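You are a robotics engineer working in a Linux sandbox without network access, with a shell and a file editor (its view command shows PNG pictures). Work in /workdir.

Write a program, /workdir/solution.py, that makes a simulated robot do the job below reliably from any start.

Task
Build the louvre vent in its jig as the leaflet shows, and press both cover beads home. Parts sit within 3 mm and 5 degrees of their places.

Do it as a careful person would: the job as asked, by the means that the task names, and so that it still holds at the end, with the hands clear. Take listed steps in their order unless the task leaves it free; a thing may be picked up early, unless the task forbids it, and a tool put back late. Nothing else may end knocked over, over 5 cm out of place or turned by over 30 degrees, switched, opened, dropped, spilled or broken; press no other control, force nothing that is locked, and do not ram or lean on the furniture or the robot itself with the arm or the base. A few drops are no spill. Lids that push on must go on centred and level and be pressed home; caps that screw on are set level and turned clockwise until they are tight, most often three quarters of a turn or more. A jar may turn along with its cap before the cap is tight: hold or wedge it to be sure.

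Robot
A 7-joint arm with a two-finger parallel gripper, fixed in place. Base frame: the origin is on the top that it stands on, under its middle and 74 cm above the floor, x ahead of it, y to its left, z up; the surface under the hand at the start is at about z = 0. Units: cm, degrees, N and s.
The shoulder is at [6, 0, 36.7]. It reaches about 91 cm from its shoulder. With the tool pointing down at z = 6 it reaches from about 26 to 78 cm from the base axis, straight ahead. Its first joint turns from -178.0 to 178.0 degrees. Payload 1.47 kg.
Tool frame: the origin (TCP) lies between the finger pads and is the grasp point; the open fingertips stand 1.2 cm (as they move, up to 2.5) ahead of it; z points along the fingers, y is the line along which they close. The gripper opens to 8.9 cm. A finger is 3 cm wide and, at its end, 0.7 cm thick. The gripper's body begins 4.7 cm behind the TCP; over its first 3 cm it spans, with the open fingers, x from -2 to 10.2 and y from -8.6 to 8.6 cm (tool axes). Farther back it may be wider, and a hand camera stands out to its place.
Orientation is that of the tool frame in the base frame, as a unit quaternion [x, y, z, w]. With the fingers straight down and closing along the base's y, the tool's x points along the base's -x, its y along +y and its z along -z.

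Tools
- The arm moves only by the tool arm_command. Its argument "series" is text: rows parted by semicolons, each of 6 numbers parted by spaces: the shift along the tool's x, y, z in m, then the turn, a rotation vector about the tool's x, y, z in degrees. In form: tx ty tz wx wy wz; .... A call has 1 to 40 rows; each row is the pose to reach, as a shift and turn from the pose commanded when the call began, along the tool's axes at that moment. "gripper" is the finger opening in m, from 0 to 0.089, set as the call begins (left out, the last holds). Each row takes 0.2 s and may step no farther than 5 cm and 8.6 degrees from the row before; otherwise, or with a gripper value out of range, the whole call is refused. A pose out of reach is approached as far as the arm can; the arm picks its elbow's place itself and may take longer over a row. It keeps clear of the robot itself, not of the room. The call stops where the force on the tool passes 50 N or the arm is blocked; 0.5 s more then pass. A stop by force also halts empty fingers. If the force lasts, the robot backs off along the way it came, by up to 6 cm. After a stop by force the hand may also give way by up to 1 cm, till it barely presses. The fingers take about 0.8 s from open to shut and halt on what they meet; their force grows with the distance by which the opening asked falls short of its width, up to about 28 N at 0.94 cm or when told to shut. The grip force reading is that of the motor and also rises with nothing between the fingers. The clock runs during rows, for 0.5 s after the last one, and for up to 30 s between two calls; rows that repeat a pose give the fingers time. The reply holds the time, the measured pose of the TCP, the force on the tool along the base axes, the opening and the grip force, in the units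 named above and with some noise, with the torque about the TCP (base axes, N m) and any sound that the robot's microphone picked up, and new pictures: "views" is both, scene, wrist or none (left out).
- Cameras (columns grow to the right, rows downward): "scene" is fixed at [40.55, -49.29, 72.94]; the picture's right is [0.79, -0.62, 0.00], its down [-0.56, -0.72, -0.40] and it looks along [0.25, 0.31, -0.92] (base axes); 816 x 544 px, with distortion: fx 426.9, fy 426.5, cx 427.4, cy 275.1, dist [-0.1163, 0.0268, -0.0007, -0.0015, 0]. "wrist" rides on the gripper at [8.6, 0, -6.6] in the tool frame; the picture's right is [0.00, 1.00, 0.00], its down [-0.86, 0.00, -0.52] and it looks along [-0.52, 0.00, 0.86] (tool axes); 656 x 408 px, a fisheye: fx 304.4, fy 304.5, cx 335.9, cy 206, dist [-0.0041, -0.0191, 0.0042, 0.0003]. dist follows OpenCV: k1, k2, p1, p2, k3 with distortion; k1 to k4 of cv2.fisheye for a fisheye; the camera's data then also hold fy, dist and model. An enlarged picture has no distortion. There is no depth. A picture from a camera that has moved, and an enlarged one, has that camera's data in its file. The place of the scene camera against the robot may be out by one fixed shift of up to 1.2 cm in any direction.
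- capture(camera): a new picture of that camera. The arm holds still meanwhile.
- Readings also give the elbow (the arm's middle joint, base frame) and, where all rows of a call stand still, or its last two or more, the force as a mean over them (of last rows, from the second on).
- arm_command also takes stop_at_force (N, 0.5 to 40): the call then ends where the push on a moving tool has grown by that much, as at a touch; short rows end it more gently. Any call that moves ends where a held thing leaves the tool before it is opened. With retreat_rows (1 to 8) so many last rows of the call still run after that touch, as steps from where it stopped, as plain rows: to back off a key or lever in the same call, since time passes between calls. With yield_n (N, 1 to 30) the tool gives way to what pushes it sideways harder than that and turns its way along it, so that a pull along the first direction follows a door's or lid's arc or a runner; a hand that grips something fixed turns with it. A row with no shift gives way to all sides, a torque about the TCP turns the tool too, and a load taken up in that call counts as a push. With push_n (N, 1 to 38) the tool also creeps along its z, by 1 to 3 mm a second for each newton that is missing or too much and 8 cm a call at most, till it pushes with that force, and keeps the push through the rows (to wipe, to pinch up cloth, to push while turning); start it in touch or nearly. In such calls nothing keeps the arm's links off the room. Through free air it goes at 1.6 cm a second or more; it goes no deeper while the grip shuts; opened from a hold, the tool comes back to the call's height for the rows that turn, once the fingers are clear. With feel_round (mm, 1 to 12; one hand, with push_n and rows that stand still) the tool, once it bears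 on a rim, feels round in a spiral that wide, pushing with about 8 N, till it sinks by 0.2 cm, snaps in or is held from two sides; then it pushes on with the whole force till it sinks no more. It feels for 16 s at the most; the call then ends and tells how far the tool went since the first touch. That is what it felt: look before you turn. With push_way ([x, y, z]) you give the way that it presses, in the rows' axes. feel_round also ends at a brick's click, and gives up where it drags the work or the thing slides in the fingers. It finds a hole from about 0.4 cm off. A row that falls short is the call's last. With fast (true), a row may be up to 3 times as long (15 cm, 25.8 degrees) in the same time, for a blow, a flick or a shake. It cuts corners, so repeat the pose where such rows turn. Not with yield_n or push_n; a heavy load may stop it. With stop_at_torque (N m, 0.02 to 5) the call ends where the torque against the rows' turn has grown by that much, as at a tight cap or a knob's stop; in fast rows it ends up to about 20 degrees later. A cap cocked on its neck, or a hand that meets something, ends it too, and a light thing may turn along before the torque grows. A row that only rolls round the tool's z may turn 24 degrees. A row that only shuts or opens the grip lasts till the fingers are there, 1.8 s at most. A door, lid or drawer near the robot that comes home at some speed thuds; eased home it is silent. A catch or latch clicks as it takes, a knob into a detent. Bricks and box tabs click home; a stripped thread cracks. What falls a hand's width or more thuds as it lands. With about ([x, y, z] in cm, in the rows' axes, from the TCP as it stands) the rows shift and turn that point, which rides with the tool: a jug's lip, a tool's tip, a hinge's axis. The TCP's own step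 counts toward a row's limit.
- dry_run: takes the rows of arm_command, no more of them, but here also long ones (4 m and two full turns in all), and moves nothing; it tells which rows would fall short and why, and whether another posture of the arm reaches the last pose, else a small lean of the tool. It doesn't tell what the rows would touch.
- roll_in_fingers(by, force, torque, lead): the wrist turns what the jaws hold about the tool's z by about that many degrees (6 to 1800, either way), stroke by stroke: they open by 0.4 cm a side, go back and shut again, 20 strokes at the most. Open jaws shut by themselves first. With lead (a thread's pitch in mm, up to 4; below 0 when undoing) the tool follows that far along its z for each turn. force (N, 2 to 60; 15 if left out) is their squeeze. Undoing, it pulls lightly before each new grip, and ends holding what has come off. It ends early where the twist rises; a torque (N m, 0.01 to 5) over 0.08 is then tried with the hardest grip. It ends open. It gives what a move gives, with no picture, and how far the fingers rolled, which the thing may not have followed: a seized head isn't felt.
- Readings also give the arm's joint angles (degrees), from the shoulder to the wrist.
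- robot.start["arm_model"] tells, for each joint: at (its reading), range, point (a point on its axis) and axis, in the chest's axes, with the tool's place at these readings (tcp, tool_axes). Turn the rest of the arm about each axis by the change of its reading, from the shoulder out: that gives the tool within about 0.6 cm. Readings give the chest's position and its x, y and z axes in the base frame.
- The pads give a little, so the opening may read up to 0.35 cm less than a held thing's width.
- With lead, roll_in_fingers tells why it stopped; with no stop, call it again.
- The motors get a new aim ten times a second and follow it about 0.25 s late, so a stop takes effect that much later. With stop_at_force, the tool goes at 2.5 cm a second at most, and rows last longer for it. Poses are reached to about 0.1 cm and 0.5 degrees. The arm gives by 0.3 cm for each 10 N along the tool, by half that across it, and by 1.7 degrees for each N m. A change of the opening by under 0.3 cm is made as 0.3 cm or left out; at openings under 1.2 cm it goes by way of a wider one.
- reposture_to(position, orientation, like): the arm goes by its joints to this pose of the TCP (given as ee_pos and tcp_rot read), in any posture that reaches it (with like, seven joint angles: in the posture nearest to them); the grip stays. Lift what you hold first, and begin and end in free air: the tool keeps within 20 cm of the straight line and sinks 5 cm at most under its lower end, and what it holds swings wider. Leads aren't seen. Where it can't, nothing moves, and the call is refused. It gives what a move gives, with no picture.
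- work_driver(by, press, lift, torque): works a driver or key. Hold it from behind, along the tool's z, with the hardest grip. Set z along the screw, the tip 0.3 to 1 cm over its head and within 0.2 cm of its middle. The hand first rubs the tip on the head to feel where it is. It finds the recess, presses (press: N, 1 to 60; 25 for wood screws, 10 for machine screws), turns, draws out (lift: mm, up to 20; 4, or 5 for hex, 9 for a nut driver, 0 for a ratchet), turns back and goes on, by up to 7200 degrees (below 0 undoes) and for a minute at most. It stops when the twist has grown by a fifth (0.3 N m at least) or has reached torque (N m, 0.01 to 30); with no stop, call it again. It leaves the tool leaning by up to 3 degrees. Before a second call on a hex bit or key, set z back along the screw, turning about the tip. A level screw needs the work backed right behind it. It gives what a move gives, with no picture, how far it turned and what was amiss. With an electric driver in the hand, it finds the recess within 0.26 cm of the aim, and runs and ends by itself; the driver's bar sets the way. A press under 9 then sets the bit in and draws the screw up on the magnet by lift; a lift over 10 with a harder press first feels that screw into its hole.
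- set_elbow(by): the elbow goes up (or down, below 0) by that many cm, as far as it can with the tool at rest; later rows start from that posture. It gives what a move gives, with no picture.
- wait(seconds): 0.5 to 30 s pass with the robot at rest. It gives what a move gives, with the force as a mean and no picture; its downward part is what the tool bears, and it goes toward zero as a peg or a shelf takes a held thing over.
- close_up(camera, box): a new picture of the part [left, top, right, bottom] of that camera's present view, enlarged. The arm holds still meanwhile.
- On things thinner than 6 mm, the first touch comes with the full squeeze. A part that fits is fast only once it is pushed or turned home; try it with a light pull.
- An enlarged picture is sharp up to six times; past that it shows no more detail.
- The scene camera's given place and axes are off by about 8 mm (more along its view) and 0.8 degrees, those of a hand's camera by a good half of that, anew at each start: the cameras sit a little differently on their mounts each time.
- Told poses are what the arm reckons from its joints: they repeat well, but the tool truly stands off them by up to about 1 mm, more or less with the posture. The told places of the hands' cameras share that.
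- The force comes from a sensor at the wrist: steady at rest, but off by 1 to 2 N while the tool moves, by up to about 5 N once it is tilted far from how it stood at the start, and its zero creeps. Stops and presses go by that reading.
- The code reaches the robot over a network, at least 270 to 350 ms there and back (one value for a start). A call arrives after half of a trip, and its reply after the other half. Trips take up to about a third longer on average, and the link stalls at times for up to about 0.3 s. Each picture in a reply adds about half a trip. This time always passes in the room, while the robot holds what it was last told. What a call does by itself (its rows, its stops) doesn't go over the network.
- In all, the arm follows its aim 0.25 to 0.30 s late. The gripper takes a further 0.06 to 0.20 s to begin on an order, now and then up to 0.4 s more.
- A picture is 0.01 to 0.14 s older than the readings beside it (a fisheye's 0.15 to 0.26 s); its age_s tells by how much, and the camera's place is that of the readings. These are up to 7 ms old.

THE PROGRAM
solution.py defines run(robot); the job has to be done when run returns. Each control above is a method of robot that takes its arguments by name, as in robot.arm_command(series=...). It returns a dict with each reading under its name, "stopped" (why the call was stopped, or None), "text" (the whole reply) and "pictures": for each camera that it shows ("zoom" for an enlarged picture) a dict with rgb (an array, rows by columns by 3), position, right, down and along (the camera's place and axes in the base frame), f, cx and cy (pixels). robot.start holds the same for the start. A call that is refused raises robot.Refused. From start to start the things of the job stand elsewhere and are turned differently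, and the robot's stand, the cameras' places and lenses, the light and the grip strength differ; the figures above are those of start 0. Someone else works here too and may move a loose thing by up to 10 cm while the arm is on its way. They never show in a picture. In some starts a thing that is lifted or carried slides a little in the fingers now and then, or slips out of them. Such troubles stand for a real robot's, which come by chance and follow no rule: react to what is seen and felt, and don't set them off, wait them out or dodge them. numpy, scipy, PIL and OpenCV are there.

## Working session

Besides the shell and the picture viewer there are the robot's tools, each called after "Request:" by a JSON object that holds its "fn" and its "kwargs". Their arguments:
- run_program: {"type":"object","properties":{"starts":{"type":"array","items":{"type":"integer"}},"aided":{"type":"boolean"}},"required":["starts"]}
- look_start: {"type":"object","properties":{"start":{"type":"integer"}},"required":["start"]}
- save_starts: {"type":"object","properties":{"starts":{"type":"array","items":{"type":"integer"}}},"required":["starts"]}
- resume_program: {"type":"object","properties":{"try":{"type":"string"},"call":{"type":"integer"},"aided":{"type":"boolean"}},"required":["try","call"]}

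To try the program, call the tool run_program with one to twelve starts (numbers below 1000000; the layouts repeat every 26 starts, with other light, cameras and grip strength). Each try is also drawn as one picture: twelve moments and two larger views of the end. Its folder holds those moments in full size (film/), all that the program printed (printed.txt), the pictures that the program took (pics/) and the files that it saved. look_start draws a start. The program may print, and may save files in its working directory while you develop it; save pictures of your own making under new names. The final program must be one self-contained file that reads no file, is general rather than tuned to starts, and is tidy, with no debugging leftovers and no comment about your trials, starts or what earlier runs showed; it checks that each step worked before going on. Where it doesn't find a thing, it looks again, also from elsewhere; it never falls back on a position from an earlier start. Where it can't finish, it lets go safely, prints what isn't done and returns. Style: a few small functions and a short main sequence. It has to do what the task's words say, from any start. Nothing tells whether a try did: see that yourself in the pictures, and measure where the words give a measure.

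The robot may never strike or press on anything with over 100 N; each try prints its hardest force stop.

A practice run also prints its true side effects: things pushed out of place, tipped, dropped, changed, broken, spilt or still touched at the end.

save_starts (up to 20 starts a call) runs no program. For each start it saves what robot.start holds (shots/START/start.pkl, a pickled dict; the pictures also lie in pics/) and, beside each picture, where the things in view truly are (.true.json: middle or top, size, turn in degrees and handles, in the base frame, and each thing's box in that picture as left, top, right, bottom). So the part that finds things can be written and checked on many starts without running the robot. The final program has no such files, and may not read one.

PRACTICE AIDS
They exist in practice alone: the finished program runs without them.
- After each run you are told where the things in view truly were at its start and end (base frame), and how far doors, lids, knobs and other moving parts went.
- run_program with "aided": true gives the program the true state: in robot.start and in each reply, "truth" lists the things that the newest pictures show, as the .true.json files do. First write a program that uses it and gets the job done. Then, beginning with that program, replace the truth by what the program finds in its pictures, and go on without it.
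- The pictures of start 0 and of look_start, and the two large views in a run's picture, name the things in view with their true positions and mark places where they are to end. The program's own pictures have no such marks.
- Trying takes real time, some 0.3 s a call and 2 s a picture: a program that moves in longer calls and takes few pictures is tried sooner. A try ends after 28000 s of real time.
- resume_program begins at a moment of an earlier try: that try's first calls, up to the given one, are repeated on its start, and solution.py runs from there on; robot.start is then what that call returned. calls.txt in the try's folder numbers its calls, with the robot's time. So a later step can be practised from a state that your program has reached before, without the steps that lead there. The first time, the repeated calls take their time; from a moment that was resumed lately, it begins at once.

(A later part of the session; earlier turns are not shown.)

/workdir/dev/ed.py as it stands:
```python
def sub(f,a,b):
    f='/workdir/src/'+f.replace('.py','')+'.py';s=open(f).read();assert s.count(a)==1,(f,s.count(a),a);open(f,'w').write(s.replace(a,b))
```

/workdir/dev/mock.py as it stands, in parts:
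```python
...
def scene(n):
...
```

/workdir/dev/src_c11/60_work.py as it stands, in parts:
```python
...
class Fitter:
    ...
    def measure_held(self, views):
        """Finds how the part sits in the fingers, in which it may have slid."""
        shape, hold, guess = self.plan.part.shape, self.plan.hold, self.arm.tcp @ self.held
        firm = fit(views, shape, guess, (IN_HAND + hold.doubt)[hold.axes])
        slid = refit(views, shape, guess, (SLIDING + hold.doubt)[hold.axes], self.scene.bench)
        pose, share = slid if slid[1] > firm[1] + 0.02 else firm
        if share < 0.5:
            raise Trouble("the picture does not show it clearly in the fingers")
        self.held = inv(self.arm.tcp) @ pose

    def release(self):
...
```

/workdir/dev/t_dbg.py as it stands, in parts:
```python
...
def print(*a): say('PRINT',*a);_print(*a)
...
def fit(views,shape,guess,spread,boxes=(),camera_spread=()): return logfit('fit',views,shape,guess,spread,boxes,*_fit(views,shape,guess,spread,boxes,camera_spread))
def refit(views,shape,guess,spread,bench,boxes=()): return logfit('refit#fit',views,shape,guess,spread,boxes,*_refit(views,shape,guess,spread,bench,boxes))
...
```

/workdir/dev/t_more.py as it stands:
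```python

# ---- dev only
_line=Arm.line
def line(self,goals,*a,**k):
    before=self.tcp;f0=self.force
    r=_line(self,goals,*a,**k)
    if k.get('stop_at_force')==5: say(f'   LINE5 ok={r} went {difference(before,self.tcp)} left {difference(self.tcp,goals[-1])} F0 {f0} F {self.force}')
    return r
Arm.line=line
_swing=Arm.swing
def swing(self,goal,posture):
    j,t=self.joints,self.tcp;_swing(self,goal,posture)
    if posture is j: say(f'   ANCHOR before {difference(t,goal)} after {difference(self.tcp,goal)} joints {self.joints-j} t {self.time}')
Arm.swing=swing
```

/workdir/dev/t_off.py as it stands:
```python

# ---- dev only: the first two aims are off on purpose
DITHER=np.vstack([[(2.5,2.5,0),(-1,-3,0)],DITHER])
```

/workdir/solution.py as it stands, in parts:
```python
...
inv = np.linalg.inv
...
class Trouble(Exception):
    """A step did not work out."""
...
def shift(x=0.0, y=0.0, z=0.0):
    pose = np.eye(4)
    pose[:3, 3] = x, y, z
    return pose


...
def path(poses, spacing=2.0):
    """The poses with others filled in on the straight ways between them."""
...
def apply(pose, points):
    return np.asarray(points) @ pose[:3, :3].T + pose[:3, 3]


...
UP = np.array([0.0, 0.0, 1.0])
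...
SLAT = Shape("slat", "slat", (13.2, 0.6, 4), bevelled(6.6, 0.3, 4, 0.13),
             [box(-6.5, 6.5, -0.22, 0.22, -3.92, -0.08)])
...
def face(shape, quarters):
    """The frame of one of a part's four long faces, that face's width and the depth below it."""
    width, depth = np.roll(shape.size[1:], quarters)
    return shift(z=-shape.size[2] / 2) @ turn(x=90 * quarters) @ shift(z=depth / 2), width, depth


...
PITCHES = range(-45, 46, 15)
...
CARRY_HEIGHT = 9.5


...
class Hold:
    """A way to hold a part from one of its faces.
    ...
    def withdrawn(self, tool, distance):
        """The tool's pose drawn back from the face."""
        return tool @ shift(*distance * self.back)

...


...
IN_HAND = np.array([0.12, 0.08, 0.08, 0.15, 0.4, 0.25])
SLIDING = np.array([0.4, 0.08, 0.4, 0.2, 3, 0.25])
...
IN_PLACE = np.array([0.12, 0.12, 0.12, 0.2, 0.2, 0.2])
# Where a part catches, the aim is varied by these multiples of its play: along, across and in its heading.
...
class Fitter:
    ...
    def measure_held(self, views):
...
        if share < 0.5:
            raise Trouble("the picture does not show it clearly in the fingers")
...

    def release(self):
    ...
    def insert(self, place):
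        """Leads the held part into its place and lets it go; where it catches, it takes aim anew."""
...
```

```bash
cd /workdir && python3 - <<'E'
import sys;sys.path.insert(0,'dev')
from ed import sub
sub('50_plan','''        return tool @ shift(*distance * self.back)
''','''        return tool @ shift(*distance * self.back)

    def sunk(self, held):
        """How much deeper than planned the part lies between the pads, at this pose in the tool's frame."""
        return self.back @ (apply(held @ self.grasp, PADS) - PADS)
''')
sub('50_plan','''CARRY_HEIGHT = 9.5
''','''PADS = 1.8 * UP  # in the tool's frame
CARRY_HEIGHT = 9.5
''')
sub('60_work','''IN_PLACE = np''','''TWISTING = np.array([0.12, 0.08, 0.06, 3, 3, 0.25])
IN_PLACE = np''')
sub('60_work','''        """Finds how the part sits in the fingers, in which it may have slid."""
        shape, hold, guess = self.plan.part.shape, self.plan.hold, self.arm.tcp @ self.held
        firm = fit(views, shape, guess, (IN_HAND + hold.doubt)[hold.axes])
        slid = refit(views, shape, guess, (SLIDING + hold.doubt)[hold.axes], self.scene.bench)
        pose, share = slid if slid[1] > firm[1] + 0.02 else firm
        if share < 0.5:
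            raise Trouble("the picture does not show it clearly in the fingers")
        self.held = inv(self.arm.tcp) @ pose
''','''        """Finds how the part sits in the fingers. It may have slid, though hardly inward; a slat may have twisted."""
        shape, hold, tcp = self.plan.part.shape, self.plan.hold, self.arm.tcp
        cases = [(self.held, SLIDING)] + [(self.held, TWISTING), (inv(hold.grasp), TWISTING)] * (shape is SLAT)
        firm = fit(views, shape, tcp @ self.held, (IN_HAND + hold.doubt)[hold.axes])
        others = [refit(views, shape, tcp @ held, (spread + hold.doubt)[hold.axes], self.scene.bench)
                  for held, spread in cases]
        pose, share = max(firm, *others, key=lambda found: found[1] + 0.022 * (found is firm)
                          - max(0, hold.sunk(inv(tcp) @ found[0]) - 0.15) / 2)
        if share < 0.5:
            raise Trouble("the picture does not show it clearly in the fingers")
        self.held = inv(tcp) @ pose
''')
E
./build.sh; awk 'length>120' solution.py; python3 dev/unused.py; python3 - <<'E'
exec(open('/workdir/dev/env.py').read())
for q,p in((0,0),(0,30),(1,-30),(2,15)):
    h=Hold(SLAT,q,180,1.55,1,p,0,np.eye(4));n=face(SLAT,q)[0][:3,2]
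    print(q,p,round(h.sunk(inv(h.grasp)),3),round(h.sunk(inv(h.grasp)@shift(*0.5*n)),3),round(h.sunk(inv(h.grasp)@shift(0.5)),3))
E
./build.sh dev/t_dbg.py dev/t_more.py dev/t_off.py
```

```text
0 0 0.0 0.5 0.0
0 30 -0.0 0.5 -0.0
1 -30 -0.0 0.5 -0.0
2 15 -0.0 0.5 -0.0
```

Request:
{"fn": "run_program", "kwargs": {"starts": [139,99,103,78]}}

```text
start 139: the program ran to its end; ended at 1162 s after 632 calls; force stops 0; side effects: none; picture: runs/031_start139/film.png
truly, at the start (base frame, cm): louvre slat middle [40.0, -19.3, 2.5], turned -90.0 degrees; louvre slat middle [40.0, -22.8, 2.5], turned -90.0 degrees; louvre slat middle [40.0, -26.3, 2.5], turned -90.0 degrees; louvre slat middle [40.0, -29.8, 2.5], turned -90.0 degrees; louvre slat middle [40.0, -33.3, 2.5], turned -90.0 degrees; louvre slat middle [40.0, -36.8, 2.5], turned -90.0 degrees; louvre side middle [28.4, 22.5, 2.0], turned -176.0 degrees; louvre end middle [20.2, 2.4, 2.0], turned -150.0 degrees; louvre side middle [26.5, 29.6, 2.0], turned 9.0 degrees; louvre end middle [12.9, -20.2, 2.0], turned 141.0 degrees; cover bead middle [40.0, 36.3, 1.2], turned 0.0 degrees; cover bead middle [37.1, 48.8, 1.0], turned -134.0 degrees; leaflet middle [58.7, 5.5, 13.3], turned -90.0 degrees
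truly, at the end (base frame, cm): louvre slat middle [35.0, -5.3, 3.0], turned 90.0 degrees; louvre slat middle [35.0, -2.2, 3.0], turned 90.0 degrees; louvre slat middle [35.0, 0.9, 3.0], turned 90.0 degrees; louvre slat middle [35.0, 4.0, 3.0], turned 90.0 degrees; louvre slat middle [35.0, 7.1, 3.0], turned 90.0 degrees; louvre slat middle [35.0, 10.2, 3.0], turned 90.0 degrees; louvre side middle [27.9, 2.5, 2.8], turned -90.0 degrees; louvre end middle [35.0, 13.7, 2.8], turned -90.0 degrees; louvre side middle [42.1, 2.5, 2.8], turned -90.0 degrees; louvre end middle [35.0, -8.7, 2.8], turned -90.0 degrees; cover bead middle [42.1, 2.5, 4.9], turned 90.0 degrees; cover bead middle [27.9, 2.5, 4.9], turned 90.0 degrees; leaflet middle [58.7, 5.5, 13.3], turned -90.0 degrees
The vent is built and both beads have snapped home.

start 99: the program ran to its end; ended at 1212 s after 680 calls; force stops 0; side effects: none; picture: runs/031_start99/film.png
truly, at the start (base frame, cm): louvre slat middle [70.2, -13.6, 2.5], turned -45.0 degrees; louvre slat middle [72.7, -16.1, 2.5], turned -45.0 degrees; louvre slat middle [75.1, -18.5, 2.5], turned -45.0 degrees; louvre slat middle [77.6, -21.0, 2.5], turned -45.0 degrees; louvre slat middle [80.1, -23.5, 2.5], turned -45.0 degrees; louvre slat middle [82.6, -26.0, 2.5], turned -45.0 degrees; louvre side middle [32.5, 8.8, 2.0], turned 47.0 degrees; louvre end middle [48.0, -23.7, 2.0], turned -138.0 degrees; louvre side middle [30.8, 14.6, 2.0], turned 47.0 degrees; louvre end middle [46.5, -35.6, 2.0], turned 30.0 degrees; cover bead middle [25.8, 33.9, 0.9], turned -135.0 degrees; cover bead middle [30.0, 25.0, 1.2], turned 56.0 degrees
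truly, at the end (base frame, cm): louvre slat middle [56.8, -7.2, 3.0], turned 135.0 degrees; louvre slat middle [54.6, -5.1, 3.0], turned -45.0 degrees; louvre slat middle [52.4, -2.9, 3.0], turned -45.0 degrees; louvre slat middle [50.2, -0.7, 3.0], turned -45.0 degrees; louvre slat middle [48.0, 1.5, 3.0], turned -45.0 degrees; louvre slat middle [45.9, 3.7, 3.0], turned -45.0 degrees; louvre side middle [46.3, -6.8, 2.8], turned -45.0 degrees; louvre end middle [43.4, 6.2, 2.8], turned -45.0 degrees; louvre side middle [56.3, 3.3, 2.8], turned -45.0 degrees; louvre end middle [59.2, -9.7, 2.8], turned -45.0 degrees; cover bead middle [46.3, -6.8, 4.9], turned 135.0 degrees; cover bead middle [56.3, 3.3, 4.9], turned -45.0 degrees; leaflet middle [64.8, 16.6, 13.3], turned -48.0 degrees
Mishap with a part (side): the fingers met something on their way down.
The vent is built and both beads have snapped home.

start 103: the program ran to its end; ended at 2176 s after 1073 calls; force stops 0; side effects: none; picture: runs/031_start103/film.png
truly, at the start (base frame, cm): louvre slat middle [63.1, -6.5, 2.5], turned -45.0 degrees; louvre slat middle [65.6, -9.0, 2.5], turned -45.0 degrees; louvre slat middle [68.1, -11.5, 2.5], turned -45.0 degrees; louvre slat middle [70.5, -13.9, 2.5], turned -45.0 degrees; louvre slat middle [73.0, -16.4, 2.5], turned -45.0 degrees; louvre slat middle [75.5, -18.9, 2.5], turned -45.0 degrees; louvre side middle [24.5, 7.6, 2.0], turned 67.0 degrees; louvre end middle [76.7, -32.0, 2.0], turned 154.0 degrees; louvre side middle [22.4, 23.9, 2.0], turned 52.0 degrees; louvre end middle [58.7, -27.7, 2.0], turned 109.0 degrees; cover bead middle [23.8, 32.7, 1.2], turned 45.0 degrees; cover bead middle [14.1, 39.9, 1.0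], turned -161.0 degrees; leaflet middle [54.2, 27.6, 13.3], turned -45.0 degrees
truly, at the end (base frame, cm): louvre slat middle [30.6, 3.3, 3.3], turned 94.0 degrees; louvre slat middle [51.3, -1.2, 1.5], turned -47.0 degrees; louvre slat middle [68.0, -11.4, 2.5], turned -45.0 degrees; louvre slat middle [70.6, -13.8, 2.5], turned -45.0 degrees; louvre slat middle [51.9, -47.0, 0.3], turned -44.0 degrees; louvre slat middle [75.5, -18.9, 2.5], turned -45.0 degrees; louvre side middle [23.7, 11.6, 2.0], turned -91.0 degrees; louvre end middle [31.1, 22.6, 2.0], turned -91.0 degrees; louvre side middle [38.0, 11.2, 3.5], turned -91.0 degrees; louvre end middle [30.5, 0.2, 2.7], turned 89.0 degrees; cover bead middle [23.8, 32.7, 1.2], turned 45.0 degrees; cover bead middle [14.1, 39.9, 1.0], turned -161.0 degrees
Mishap with a part (side): the hand was stopped (stopped in row 5: the held thing left the tool; the commanded pose is now the measured one).
Mishap with a part (end): it cannot be put down.
Mishap with a part (slat): it has not stayed in its place.
Mishap with a part (slat): the picture does not show its place clearly.
Mishap with a part (slat): it is not to be found.
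Mishap with a part (slat): the picture does not show its place clearly.
Mishap with a part (slat): the picture does not show its place clearly.
Mishap with a part (slat): the picture does not show its place clearly.
Mishap with a part (slat): the picture does not show its place clearly.
Mishap with a part (slat): the picture does not show its place clearly.
Mishap with a part (slat): the picture does not show its place clearly.
Mishap with a part (slat): the picture does not show its place clearly.
Mishap with a part (slat): the hand was stopped (stopped in row 8: the held thing left the tool; the commanded pose is now the measured one).
Mishap with a part (slat): the picture does not show its place clearly.
Mishap with a part (slat): the picture does not show its place clearly.
Mishap with a part (slat): the picture does not show its place clearly.
Mishap with a part (slat): the picture does not show its place clearly.
Mishap with a part (slat): the picture does not show its place clearly.
Mishap with a part (slat): the picture does not show its place clearly.
Mishap with a part (slat): the picture does not show its place clearly.
The vent is not finished: a part (slat) could not be put in its place. Not built in: bead, bead, slat, slat, slat, slat, slat.

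start 78: the program ran to its end; ended at 1784 s after 968 calls; force stops 0; side effects: none; picture: runs/031_start78/film.png
truly, at the start (base frame, cm): louvre slat middle [40.0, -29.3, 2.5], turned -90.0 degrees; louvre slat middle [40.0, -32.8, 2.5], turned -90.0 degrees; louvre slat middle [40.0, -36.3, 2.5], turned -90.0 degrees; louvre slat middle [40.0, -39.8, 2.5], turned -90.0 degrees; louvre slat middle [40.0, -43.3, 2.5], turned -90.0 degrees; louvre slat middle [40.0, -46.8, 2.5], turned -90.0 degrees; louvre side middle [21.5, 13.5, 2.0], turned -7.0 degrees; louvre end middle [17.2, -34.2, 2.0], turned -111.0 degrees; louvre side middle [28.9, 20.0, 2.0], turned -3.0 degrees; louvre end middle [55.9, -54.1, 2.0], turned 125.0 degrees; cover bead middle [40.0, 26.3, 1.2], turned 0.0 degrees; cover bead middle [35.0, 35.0, 0.9], turned -171.0 degrees; leaflet middle [57.8, -5.0, 13.3], turned -89.0 degrees
truly, at the end (base frame, cm): louvre slat middle [35.0, -15.3, 3.0], turned 90.0 degrees; louvre slat middle [35.1, -12.2, 3.0], turned -90.0 degrees; louvre slat middle [35.0, -9.1, 3.0], turned 90.0 degrees; louvre slat middle [35.1, -6.0, 3.0], turned 90.0 degrees; louvre slat middle [35.0, -2.9, 3.0], turned -90.0 degrees; louvre slat middle [35.0, 0.2, 3.0], turned -90.0 degrees; louvre side middle [27.9, -7.5, 2.8], turned -90.0 degrees; louvre end middle [35.0, 3.7, 2.8], turned -90.0 degrees; louvre side middle [42.1, -7.5, 2.8], turned -90.0 degrees; louvre end middle [35.0, -18.7, 2.8], turned -90.0 degrees; cover bead middle [42.1, -7.5, 4.9], turned 90.0 degrees; cover bead middle [27.9, -7.5, 4.9], turned 90.0 degrees; leaflet middle [57.8, -5.0, 13.3], turned -89.0 degrees
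Mishap with a part (slat): it has not stayed in its place.
Mishap with a part (slat): it has slipped out of the fingers.
Mishap with a part (slat): the hand was stopped (stopped in row 6: the held thing left the tool; the commanded pose is now the measured one).
Mishap with a part (slat): it has not stayed in its place.
Mishap with a part (slat): the hand was stopped (stopped in row 6: the held thing left the tool; the commanded pose is now the measured one).
Mishap with a part (bead): the fingers did not close on it.
The vent is built and both beads have snapped home.
```

```bash
cd /workdir; grep -n "PRINT\|==" runs/031_start103/log.txt | head -16; awk '/== slat/{c++} c>=1' runs/031_start103/log.txt | grep -v "^  fit#\|refit#" | cut -c1-190 | head -100
```

```text
1:== side call 50 t=104.7
57:== side call 99 t=196.5
109:PRINT Mishap with a part (side): the hand was stopped (stopped in row 5: the held thing left the tool; the commanded pose is now the measured one).
185:== end call 213 t=426.3
223:== end call 253 t=493.2
265:PRINT Mishap with a part (end): it cannot be put down.
348:== slat call 388 t=729.8
398:== slat call 429 t=807.4
453:PRINT Mishap with a part (slat): it has not stayed in its place.
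478:PRINT Mishap with a part (slat): the picture does not show its place clearly.
516:PRINT Mishap with a part (slat): it is not to be found.
530:PRINT Mishap with a part (slat): the picture does not show its place clearly.
556:PRINT Mishap with a part (slat): the picture does not show its place clearly.
582:PRINT Mishap with a part (slat): the picture does not show its place clearly.
614:PRINT Mishap with a part (slat): the picture does not show its place clearly.
639:PRINT Mishap with a part (slat): the picture does not show its place clearly.
== slat call 388 t=729.8
 touch c390 t732.9 left 0.07 [ 0.   -0.04  0.06  0.15 -0.01  0.16] F[ 0.  -0.4 -0.2]
 let_go c390 t732.9 
 grip c391 t740.8 2.00 -> 1.99
 touch c396 t753.0 left 0.04 [-0.03 -0.03  0.   -0.1  -0.04 -0.22] F[-0.2 -0.3  0. ]
 grip c397 t755.0 0.00 -> 0.59
 pick c398 t757.4 grasp [ 1.   -0.   -1.35  0.   -0.   -0.  ] to [10.86  0.    6.72] roll 40
 measure_held c405 t768.5 slid [-0.03 -0.01  0.    0.01 -0.01 -0.15]
 sight c405 t768.5 seat [ 0.07 -0.08  0.05  0.05  0.1  -0.05]
   LINE5 ok=True went [ 0.   -0.    0.93 -0.14 -0.23 -0.24] left [0.01 0.01 0.21 0.16 0.44 0.25] F0 [-0.1 -0.5 -0.6] F [-0.5 -1.9  2.7]
 touch c408 t775.9 left 1.21 [ 0.09  0.09  1.21 -0.26  0.53  0.24] F[ 3.8 -6.5 14.6]
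   ANCHOR before [-0.03 -0.03  0.02  0.07  0.11 -0.04] after [-0.02 -0.03  0.    0.07  0.11 -0.04] joints [0.  0.1 0.  0.  0.  0.  0. ] t 780.0
 measure_held c413 t781.3 slid [-0.03 -0.02  0.01  1.49 -0.29 -0.12]
 sight c413 t781.3 seat [ 0.07 -0.06  0.03 -0.02  0.13 -0.08]
   STOP 415 arm_command stopped in row 5: the force on the tool changed by as much as was asked; the commanded pose now lies on the row's line, as far along as the tool got [0.1, -0.7, 0.4]
   LINE5 ok=False went [ 0.01  0.02  0.23 -0.13 -0.03 -0.06] left [ 0.01 -0.01  0.85 -0.07  0.04  0.21] F0 [ 0.  -0.6 -0.5] F [ 0.1 -0.7  0.4]
   ANCHOR before [-0.05  0.01 -0.   -0.09 -0.09  0.13] after [-0.04  0.03 -0.   -0.09 -0.09  0.13] joints [0. 0. 0. 0. 0. 0. 0.] t 789.6
 measure_held c420 t790.9 slid [-0.04 -0.04  0.01  1.48 -0.28 -0.2 ]
 sight c420 t790.9 seat [ 0.08 -0.08  0.03 -0.02  0.12 -0.11]
   LINE5 ok=True went [ 0.02  0.03  1.1  -0.19 -0.17 -0.11] left [-0.01 -0.06  0.03  0.08 -0.    0.04] F0 [ 0.  -0.5 -0.2] F [-0.9 -0.3  0.1]
 touch c423 t798.4 left 0.04 [-0.01 -0.03 -0.01 -0.1   0.07  0.02] F[-0.7 -0.5 -0.8]
 grip c425 t801.4 1.30 -> 1.29
 release c426 t803.3 
 deviation c428 t804.6 0.042379777054822654
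== slat call 429 t=807.4
 let_go c430 t808.9 
 grip c431 t817.2 2.00 -> 1.99
 touch c435 t827.8 left 0.04 [-0.03 -0.02  0.02 -0.18 -0.2  -0.06] F[ 0.1 -0.4  0. ]
 grip c436 t829.6 0.00 -> 0.59
 pick c437 t832.1 grasp [ 1.   -0.   -1.35  0.   -0.   -0.  ] to [ 5.96 -0.    4.58] roll 40
 measure_held c444 t843.3 slid [-0.01  0.01 -0.   -0.09  0.01 -0.08]
 sight c444 t843.3 seat [ 0.08 -0.04  0.03 -0.    0.07 -0.09]
   LINE5 ok=True went [ 0.03  0.01  0.79 -0.05 -0.52 -0.08] left [ 0.01 -0.01  0.33 -0.09  0.48 -0.15] F0 [-0.2 -0.5 -0.4] F [ 0.1 -2.1  3.3]
 touch c447 t853.4 left 1.13 [-0.11  0.13  1.12 -0.42  0.49  0.19] F[ 2.3 -8.7 13.8]
   ANCHOR before [ 0.01 -0.01  0.04 -0.03 -0.03 -0.39] after [ 0.02 -0.02  0.01 -0.03 -0.03 -0.39] joints [0. 0. 0. 0. 0. 0. 0.] t 857.8
 measure_held c452 t859.2 slid [ 0.03 -0.   -0.   -0.09 -0.03 -0.05]
 sight c452 t859.2 seat [ 0.03 -0.06 -0.04  0.05 -0.21  0.03]
   LINE5 ok=True went [-0.06  0.01  1.    0.07 -0.24  0.03] left [ 0.07 -0.03  0.08 -0.1   0.06 -0.03] F0 [-0.3 -0.4 -0.3] F [1.8 0.9 1.4]
   STOP 455 arm_command stopped in row 18: the force on the tool changed by as much as was asked; the commanded pose now lies on the row's line, as far along as the tool got [0.0, 0.3, 0.4]
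 touch c455 t868.9 left 1.72 [ 0.43 -0.07  1.66 -0.24  0.81  0.63] F[0.  0.3 0.4]
   ANCHOR before [ 0.32 -0.09  0.02 -0.33  1.    0.6 ] after [ 0.04 -0.03  0.04  0.2   0.29 -0.11] joints [ 0.   0.5 -0.3 -0.8 -0.4  1.   0.6] t 873.1
 measure_held c460 t874.4 slid [ 0.04  0.02 -0.15 -0.09 -1.51 -0.04]
 sight c460 t874.4 seat [ 0.01 -0.04 -0.02  0.04 -0.18 -0.  ]
   LINE5 ok=True went [ 0.04 -0.02  1.12 -0.1  -0.04 -0.02] left [ 0.02  0.02 -0.02  0.06 -0.07 -0.04] F0 [-0.2 -0.5 -0.5] F [-0.2 -0.6 -0.5]
   STOP 463 arm_command stopped in row 21: the force on the tool changed by as much as was asked; the commanded pose now lies on the row's line, as far along as the tool got [-1.0, -0.8, 0.9
 touch c463 t884.6 left 1.02 [-0.04 -0.08  1.02  0.03  0.48  0.28] F[-1.  -0.8  0.9]
   ANCHOR before [-0.05 -0.01  0.08 -0.01  0.65  0.16] after [-0.03  0.02  0.03  0.17  0.29 -0.08] joints [ 0.1  0.4  0.  -0.5 -0.2  0.5  0.4] t 888.6
 measure_held c468 t890.0 slid [ 0.06  0.01 -0.15 -0.09 -1.55 -0.02]
 sight c468 t890.0 seat [ 0.04 -0.08  0.08  0.05  0.12 -0.05]
   LINE5 ok=True went [ 0.   -0.04  1.01 -0.   -0.    0.  ] left [-0.03  0.    0.04 -0.2  -0.13  0.1 ] F0 [-0.1 -0.5 -0.3] F [-0.2 -0.6 -0.4]
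   STOP 471 arm_command stopped in row 21: the force on the tool changed by as much as was asked; the commanded pose now lies on the row's line, as far along as the tool got [-0.5, -0.5, 0.5
 touch c471 t900.4 left 0.94 [-0.05 -0.06  0.94 -0.04  0.38  0.34] F[-0.5 -0.5  0.5]
 grip c473 t903.4 1.30 -> 1.29
 release c474 t905.5 
PRINT Mishap with a part (slat): it has not stayed in its place.
 touch c478 t910.9 left 0.11 [-0.1  -0.05  0.02 -0.07  0.39  0.3 ] F[ 0.  -0.5 -0.3]
 let_go c478 t910.9 
  recognised#209 slat v[75, 76] 1.77 d=[ -0.54  -0.07   0.72   3.01 -22.35  -0.3 ]
 inspect c485 t922.3 True v75
 locate c485 t922.3 slat [48.5   1.3   4.51] jig [5.9 0.3 4.5] yaw 74.5 roll 45 pitch 16.5
 grip c486 t929.0 1.30 -> 1.29
   STOP 491 arm_command stopped in row 17: the force on the tool changed by as much as was asked; the commanded pose now lies on the row's line, as far along as the tool got [-0.7, -0.3, 1.1
 touch c491 t938.8 left 0.26 [-0.04 -0.    0.26  0.08  0.13  0.4 ] F[-0.7 -0.3  1.1]
 grip c492 t940.7 0.00 -> 0.59
 pick c493 t942.9 grasp [ 1.   -0.   -1.35  0.   -0.   -0.  ] to [ 5.96 -0.    4.58] roll 40
   REFUSED 494 reposture_to it found no way there; nothing moved {'position': array([50.52, -2.5 , 13.79]), 'like': array([-15.52,  37.67,   2.55,  98.78,  18.7 ,  79.42, 112.55]), 'orientat
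 measure_held c500 t958.1 slid [-0.06 -0.02 -0.    3.06  0.69 -0.07]
PRINT Mishap with a part (slat): the picture does not show its place clearly.
   STOP 504 reposture_to the held thing left the tool; the commanded pose is now the measured one [-0.5, -0.2, -0.6]
   HEARD 504 thud
 touch c505 t975.6 left 0.06 [ 0.05  0.03  0.    0.08 -0.14 -0.09] F[-0.4 -0.4 -0.3]
 grip c506 t977.5 1.30 -> 1.29
 release c507 t979.4 
 touch c508 t981.8 left 0.04 [-0.   -0.03 -0.03 -0.23  0.04 -0.05] F[-0.3 -0.4 -0.5]
 let_go c508 t981.8 
  recognised#222 slat v[79, 80] 1.27 d=[  1.27  -8.06  -1.65 -17.18  92.49 -68.61]
 inspect c515 t990.4 False v79
 circle c527 t1009.7 
  recognised#228 slat v[84, 85] 1.27 d=[   5.11    2.7    -1.13 -103.2    19.77   -0.4 ]
 inspect c533 t1018.3 False v84
 circle c544 t1036.7 
  recognised#234 slat v[89, 90] 1.30 d=[  1.6    1.51   1.21 -12.64   1.3   31.03]
 inspect c551 t1047.3 False v89
  recognised#240 slat v[100, 101] 1.07 d=[  -1.8     1.85   -3.26 -170.89   -0.85    1.93]
 inspect c589 t1104.3 False v100
PRINT Mishap with a part (slat): it is not to be found.
 let_go c590 t1107.7 
 grip c591 t1116.9 2.00 -> 1.99
 touch c596 t1127.3 left 0.03 [-0.02  0.02 -0.02  0.26 -0.04  0.04] F[-0.1 -0.5 -0.2]
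 grip c597 t1129.1 0.00 -> 0.59
 pick c598 t1131.5 grasp [ 1.   -0.   -1.35  0.   -0.   -0.  ] to [ 5.96 -0.    4.58] roll 40
 measure_held c605 t1142.7 slid [-0.05  0.01  0.13  0.02 -0.46 -0.06]
PRINT Mishap with a part (slat): the picture does not show its place clearly.
 touch c610 t1159.8 left 0.03 [-0.02  0.02  0.   -0.02 -0.26 -0.05] F[ 0.  -0.7 -0.4]
 grip c611 t1161.4 1.30 -> 1.29
 release c612 t1163.3 
 touch c613 t1164.8 left 0.08 [ 0.05 -0.04 -0.05 -0.02 -0.26 -0.05] F[ 0.1 -0.5 -0.3]
 let_go c613 t1164.8 
  recognised#253 slat v[104, 105] 1.77 d=[ 0.18 -0.06 -0.21 -0.54  0.18 -0.05]
 inspect c619 t1174.8 True v104
```

View /workdir/runs/031_start103/film.png

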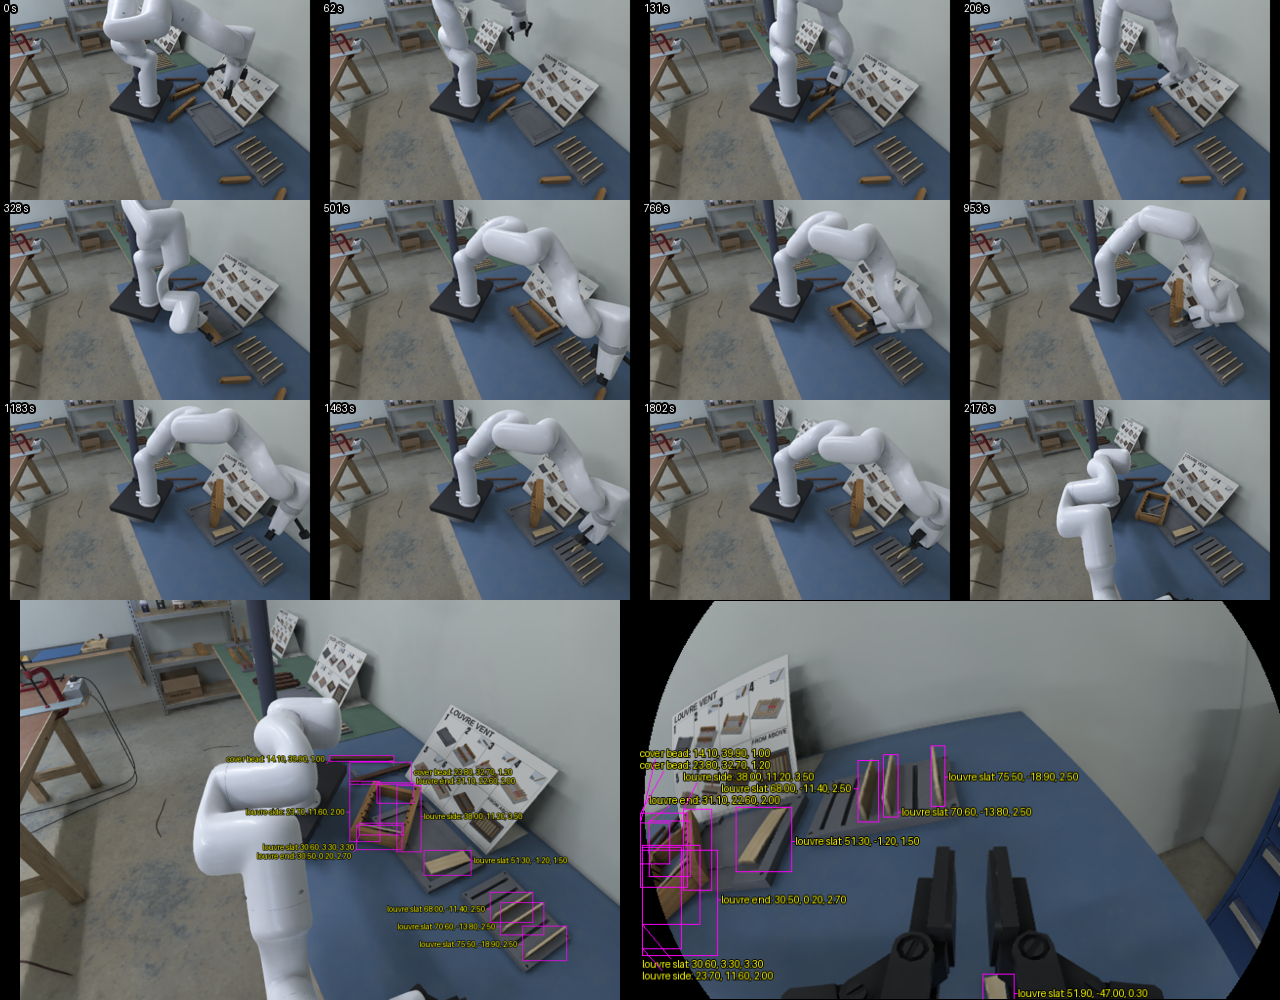

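```bash
cd /workdir && wc -l src/*.py && cat src/60_work.py
```

```text
  127 src/00_head.py
  131 src/10_shapes.py
  259 src/20_arm.py
  291 src/30_vision.py
  274 src/40_scene.py
  319 src/50_plan.py
  260 src/60_work.py
   33 src/70_main.py
 1694 total


# ---------------------------------------------------------------- handling the parts

IN_HAND = np.array([0.12, 0.08, 0.08, 0.15, 0.4, 0.25])
SLIDING = np.array([0.4, 0.08, 0.4, 0.2, 3, 0.25])
TWISTING = np.array([0.12, 0.08, 0.06, 3, 3, 0.25])
IN_PLACE = np.array([0.12, 0.12, 0.12, 0.2, 0.2, 0.2])
# Where a part catches, the aim is varied by these multiples of its play: along, across and in its heading.
DITHER = np.array([(0, 0, 0), (0, 0, 0), (-1, 0, 0), (1, 0, 0), (0, 1, 0), (0, -1, 0), (0, 0, 6), (0, 0, -6),
                   (1.5, 1, 0), (-1.5, -1, 0), (1.5, -1, 0), (-1.5, 1, 0), (0, 2, 0), (0, -2, 0)])


class Fitter:
    """Takes parts and puts them in their places. `held` is the part's pose in the hand, while there is one."""

    def __init__(self, arm, scene):
        self.arm, self.scene = arm, scene
        self.plan = self.held = None

    def build_in(self, parts, place_for):
        """Brings one of the parts to its place. After a mishap it looks for the part and begins anew."""
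        snaps = self.arm.snaps
        for _ in range(20):
            part = min((part for part in parts if part.state != "built in"),
                       key=lambda part: part.dead_ends + part.tries // 6)
            try:
                self.let_go()
                if part.state == "loose":
                    self.scene.locate(part)
                self.bring(part, place_for(part))
            except Trouble as trouble:
                print(f"Mishap with a part ({part.name}): {trouble}.")
                part.state = "built in" if part.shape is BEAD and self.arm.snaps > snaps else "loose"
                part.dead_ends += isinstance(trouble, NoWay)
            if part.state == "built in":
                return
            part.tries += 1
        raise Trouble(f"a part ({part.name}) could not be put in its place")

    def bring(self, part, place):
        """Puts a part in its place or, if it cannot be taken for that, down for a better grip."""
        try:
            plan = plan_to_place(self.arm, self.scene, part, place)
        except NoWay:
            return self.regrip(part)
        snaps = self.arm.snaps
        self.pick(plan)
        self.insert(place)
        self.settle(part, place)
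        if part.shape is BEAD:
            self.press_home(part, snaps)
        part.state = "built in"

    def regrip(self, part):
        """Gets a part into a better position: upright, or else on its end, or at least to where there is room."""
        for planner in (plan_to_perch, plan_to_stand):
            with suppress(NoWay):
                self.pick(planner(self.arm, self.scene, part))
                self.put_down()
                part.state = "parked" if planner is plan_to_stand and part.shape is not SLAT else "loose"
                return
        self.drag(part)

    def drag(self, part):
        arm, (goal, posture, slide) = self.arm, plan_to_drag(self.arm, self.scene, part)
        arm.grip(0)
        arm.travel(goal @ shift(z=-7), posture, self.scene.boxes())
        arm.touch([shift(z=0.6) @ goal, shift(z=-0.4) @ goal], 4)
        start = shift(z=-GIVE * 7) @ arm.aim
        arm.move(start)
        arm.touch([slide @ start], 12, 0.5)
        part.pose, part.state = arm.aim @ inv(start) @ part.pose, "loose"
        arm.line([shift(z=1) @ arm.aim, arm.aim @ shift(z=-7)])

    def pick(self, plan):
        arm, scene, part, hold = self.arm, self.scene, plan.part, plan.hold
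        arm.grip(plan.opening)
        arm.travel(hold.withdrawn(part.pose @ hold.reach, 8), plan.pick_posture, scene.boxes())
        scene.confirm(part)
        goal, self.plan = part.pose @ hold.reach, plan
        if arm.touch([hold.withdrawn(goal, 4), goal], spacing=0.5) > 0.3:
            arm.move(hold.withdrawn(arm.aim, 5))
            raise Trouble("the fingers met something on their way down")
        arm.grip(0)
        self.held = inv(hold.grasp)
        if not -0.45 < arm.opening - hold.width < 0.15 + hold.slack:
            self.release()
            raise Trouble("the fingers did not close on it")
        arm.load = moved(self.held, part.shape.boxes)
        plan.exit = [shift(*(goal - plan.exit[0])[:3, 3]) @ pose for pose in plan.exit]
        arm.move(*plan.exit[1:])

    def holding(self):
        return self.held is not None and self.arm.opening > self.plan.hold.width - 0.45

    def check_grip(self):
        self.arm.rest()
        if not self.holding():
            raise Trouble("it has slipped out of the fingers")

    def carry(self):
        """Takes the held part to the beginning of its way down."""
        arm, plan = self.arm, self.plan
        self.check_grip()
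        arm.travel(plan.entry[0] @ plan.hold.grasp, plan.place_posture, self.scene.boxes(plan.part))
        self.check_grip()

    def measure_held(self, views):
        """Finds how the part sits in the fingers. It may have slid, though hardly inward; a slat may have twisted."""
        shape, hold, tcp = self.plan.part.shape, self.plan.hold, self.arm.tcp
        cases = [(self.held, SLIDING)] + [(self.held, TWISTING), (inv(hold.grasp), TWISTING)] * (shape is SLAT)
        firm = fit(views, shape, tcp @ self.held, (IN_HAND + hold.doubt)[hold.axes])
        others = [refit(views, shape, tcp @ held, (spread + hold.doubt)[hold.axes], self.scene.bench)
                  for held, spread in cases]
        pose, share = max(firm, *others, key=lambda found: found[1] + 0.022 * (found is firm)
                          - max(0, hold.sunk(inv(tcp) @ found[0]) - 0.15) / 2)
        if share < 0.5:
            raise Trouble("the picture does not show it clearly in the fingers")
        self.held = inv(tcp) @ pose

    def release(self):
        arm, plan = self.arm, self.plan
        plan.part.pose, arm.load, self.held = arm.tcp @ self.held, [], None
        arm.grip(max(arm.opening, plan.hold.width + plan.hold.slack) + 0.7)
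        arm.line([plan.hold.withdrawn(arm.aim, 8)])

    def put_down(self):
        """Sets the held part on the perch of its plan."""
        arm = self.arm
        self.carry()
        self.measure_held([self.scene.look()])
        for miss in (0, 0.22, -0.22, 0.45, -0.45):
            above, down = (pose @ shift(y=miss) @ inv(self.held) for pose in self.plan.entry[1:])
            arm.touch([shift(z=0.5) @ above, above], spacing=0.5)
            short = arm.touch([shift(z=-0.6) @ down], 5 if self.plan.part.shape is SLAT else 3, 0.12)
            self.check_grip()
            if short < 1.2:
                return self.release()
            arm.back_off(above)
        raise Trouble("it cannot be put down")

    def let_go(self):
        """Puts back what the hand holds, or else sets it down on the spot, and raises the hand."""
        arm, plan = self.arm, self.plan
        arm.rest()
        if self.holding():
            try:
                arm.move(shift(z=max(0, plan.entry[0][2, 3] - (arm.aim @ self.held)[2, 3])) @ arm.aim)
                arm.travel(plan.exit[-1], plan.pick_posture, self.scene.boxes(plan.part))
                arm.touch(plan.exit[-2::-1])
            except Trouble:
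                arm.touch([shift(z=-plan.part.corners(arm.aim @ self.held)[:, 2].min()) @ arm.aim])
            self.release()
        elif self.held is not None:
            pose = arm.tcp @ self.held
            plan.part.pose = shift(*pose[:2, 3], plan.part.shape.size[2]) @ turn(z=heading(pose))
            arm.load, self.held = [], None
        if arm.aim[2, 3] < 14:
            arm.touch([shift(z=14.5 - arm.aim[2, 3]) @ arm.aim], spacing=0.5)

    def seat_seen(self, views, part, place, boxes):
        """The place as the views show it, from the parts that make it."""
        others = [b for other in self.scene.parts if other not in (part, *place.mates) for b in other.boxes()]
        return fit(views, joined(place.mates, place.pose), place.pose, IN_PLACE, others + boxes)

    def sight(self, place):
        """Looks at the held part and at its place from one spot; gives the place as seen."""
        arm, scene, part = self.arm, self.scene, self.plan.part
        self.check_grip()
        views = [scene.look()]
        if part.shape is END:
            views.append(scene.look(apply(arm.tcp @ self.held, rectangle(6.7, 2, 0))))
        self.measure_held(views)
        seat, share = self.seat_seen(views, part, place, moved(arm.tcp @ self.held, part.shape.boxes))
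        if share < 0.5:
            raise Trouble("the picture does not show its place clearly")
        return seat

    def insert(self, place):
        """Leads the held part into its place and lets it go; where it catches, it takes aim anew."""
        arm = self.arm
        self.carry()
        arm.move(place.entry()[0] @ inv(self.held))
        for x, y, yaw in place.play * DITHER:
            seat = self.sight(place) @ shift(x, y) @ turn(z=yaw)
            hover, mouth, *down = (seat @ step @ inv(self.held) for step in place.way)
            arm.move(self.plan.hold.withdrawn(hover, 0.3) @ turn(z=0.7), hover)
            slack = max(0.35, norm(difference(mouth, down[-1])[:3]) / 4)
            entered = arm.line([mouth], 0.15, stop_at_force=5) and arm.touch(down, 15, 0.2) < slack
            self.check_grip()
            if entered:
                return self.release()
            arm.back_off(hover, place.entry()[0] @ inv(self.held))
        raise Trouble("it does not go in")

    def deviation(self, part, place):
        """How far a part that has been let go stands off its place."""
        self.arm.rest()
        views = [self.scene.look(part.corners(place.pose))]
        seat = self.seat_seen(views, part, place, moved(place.pose, part.shape.boxes))[0]
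        fits = [fit(views, part.shape, seat @ shift(z=z), IN_PLACE, self.scene.boxes(part))
                for z in np.arange(0, place.way[-1][2, 3] + 0.7, 0.45)]
        pose, share = max(fits, key=lambda found: found[1])
        off = difference(seat, pose)
        if share < 0.5 or abs(off[:2]).max() > 0.3:
            raise Trouble("it has not stayed in its place")
        return off[2]

    def settle(self, part, place):
        """Checks that a part is down in its place, and pushes it on if it has stopped short."""
        for force in (8, 14, 20, 26):
            proud = self.deviation(part, place)
            part.pose = place.pose
            if proud < (0.4 if part.shape is BEAD else 0.22):
                return
            if part.shape is BEAD:
                break
            self.push_on(place, proud, force)
        raise Trouble("it does not go all the way down")

    def fingertips_over(self, spot, height):
        """Brings the shut fingertips above a spot on a part, or a little along it; gives the tool's pose on it."""
        arm, boxes, goals, penalties = self.arm, self.scene.boxes(), [], []
        for along, flip, pitch, lean in product((0, -3, 3), (0, 180), PITCHES, (0, -15, 15, -30, 30)):
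            tip = spot @ shift(along, 0, 1.5 * sine(pitch) + 0.7 * sine(lean)) @ turn(z=flip)
            goals.append(tip @ turn(x=lean) @ DOWN @ turn(y=pitch) @ shift(z=-fingertip(0)))
            penalties.append((pitch / 20) ** 2 + abs(lean) / 6 + abs(along) * 1.5)
        arm.grip(0)
        for k, posture in arm.ranked([shift(z=height) @ goal for goal in goals], penalties):
            if arm.room(posture[None], boxes) > 1 and arm.kinematics.follow(posture, [goals[k]]) is not None:
                arm.travel(shift(z=height) @ goals[k], posture, boxes)
                return goals[k]
        raise Trouble("the fingertips cannot get there")

    def push_on(self, place, proud, force):
        """Pushes a part that stands proud along its way in, with the fingertips on its top."""
        arm, axis = self.arm, place.pose[:3, 2]
        top = place.pose[:3, 3] + 0.3 * abs(place.pose[2, 1]) * UP
        goal = self.fingertips_over(shift(*top) @ turn(z=heading(place.pose)), proud + 4)
        arm.move(shift(*(proud + 0.3) * axis + 0.3 * UP) @ goal)
        arm.touch([shift(*proud * axis) @ goal, shift(*-0.2 * axis) @ goal], force, 0.15)
        arm.line([shift(z=9) @ arm.aim])
        arm.grip(3)

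    def press_home(self, bead, snaps):
        """Presses a bead over both its pegs, harder each round, until it has been heard to snap."""
        arm = self.arm
        for deeper in (0, 0.15, 0.3):
            for x in (PEG, -PEG):
                goal = self.fingertips_over(bead.pose @ shift(x), 3)
                if not 0.12 < arm.touch([shift(z=-0.3) @ goal], 5) < 0.85:
                    raise Trouble("the fingertips do not feel it in its place")
                arm.press(38)
                if deeper:
                    arm.line([shift(z=-deeper) @ arm.aim], 0.05)
                arm.line([shift(z=3) @ goal])
            if arm.snaps > snaps:
                return
        raise Trouble("it has not snapped home")
```

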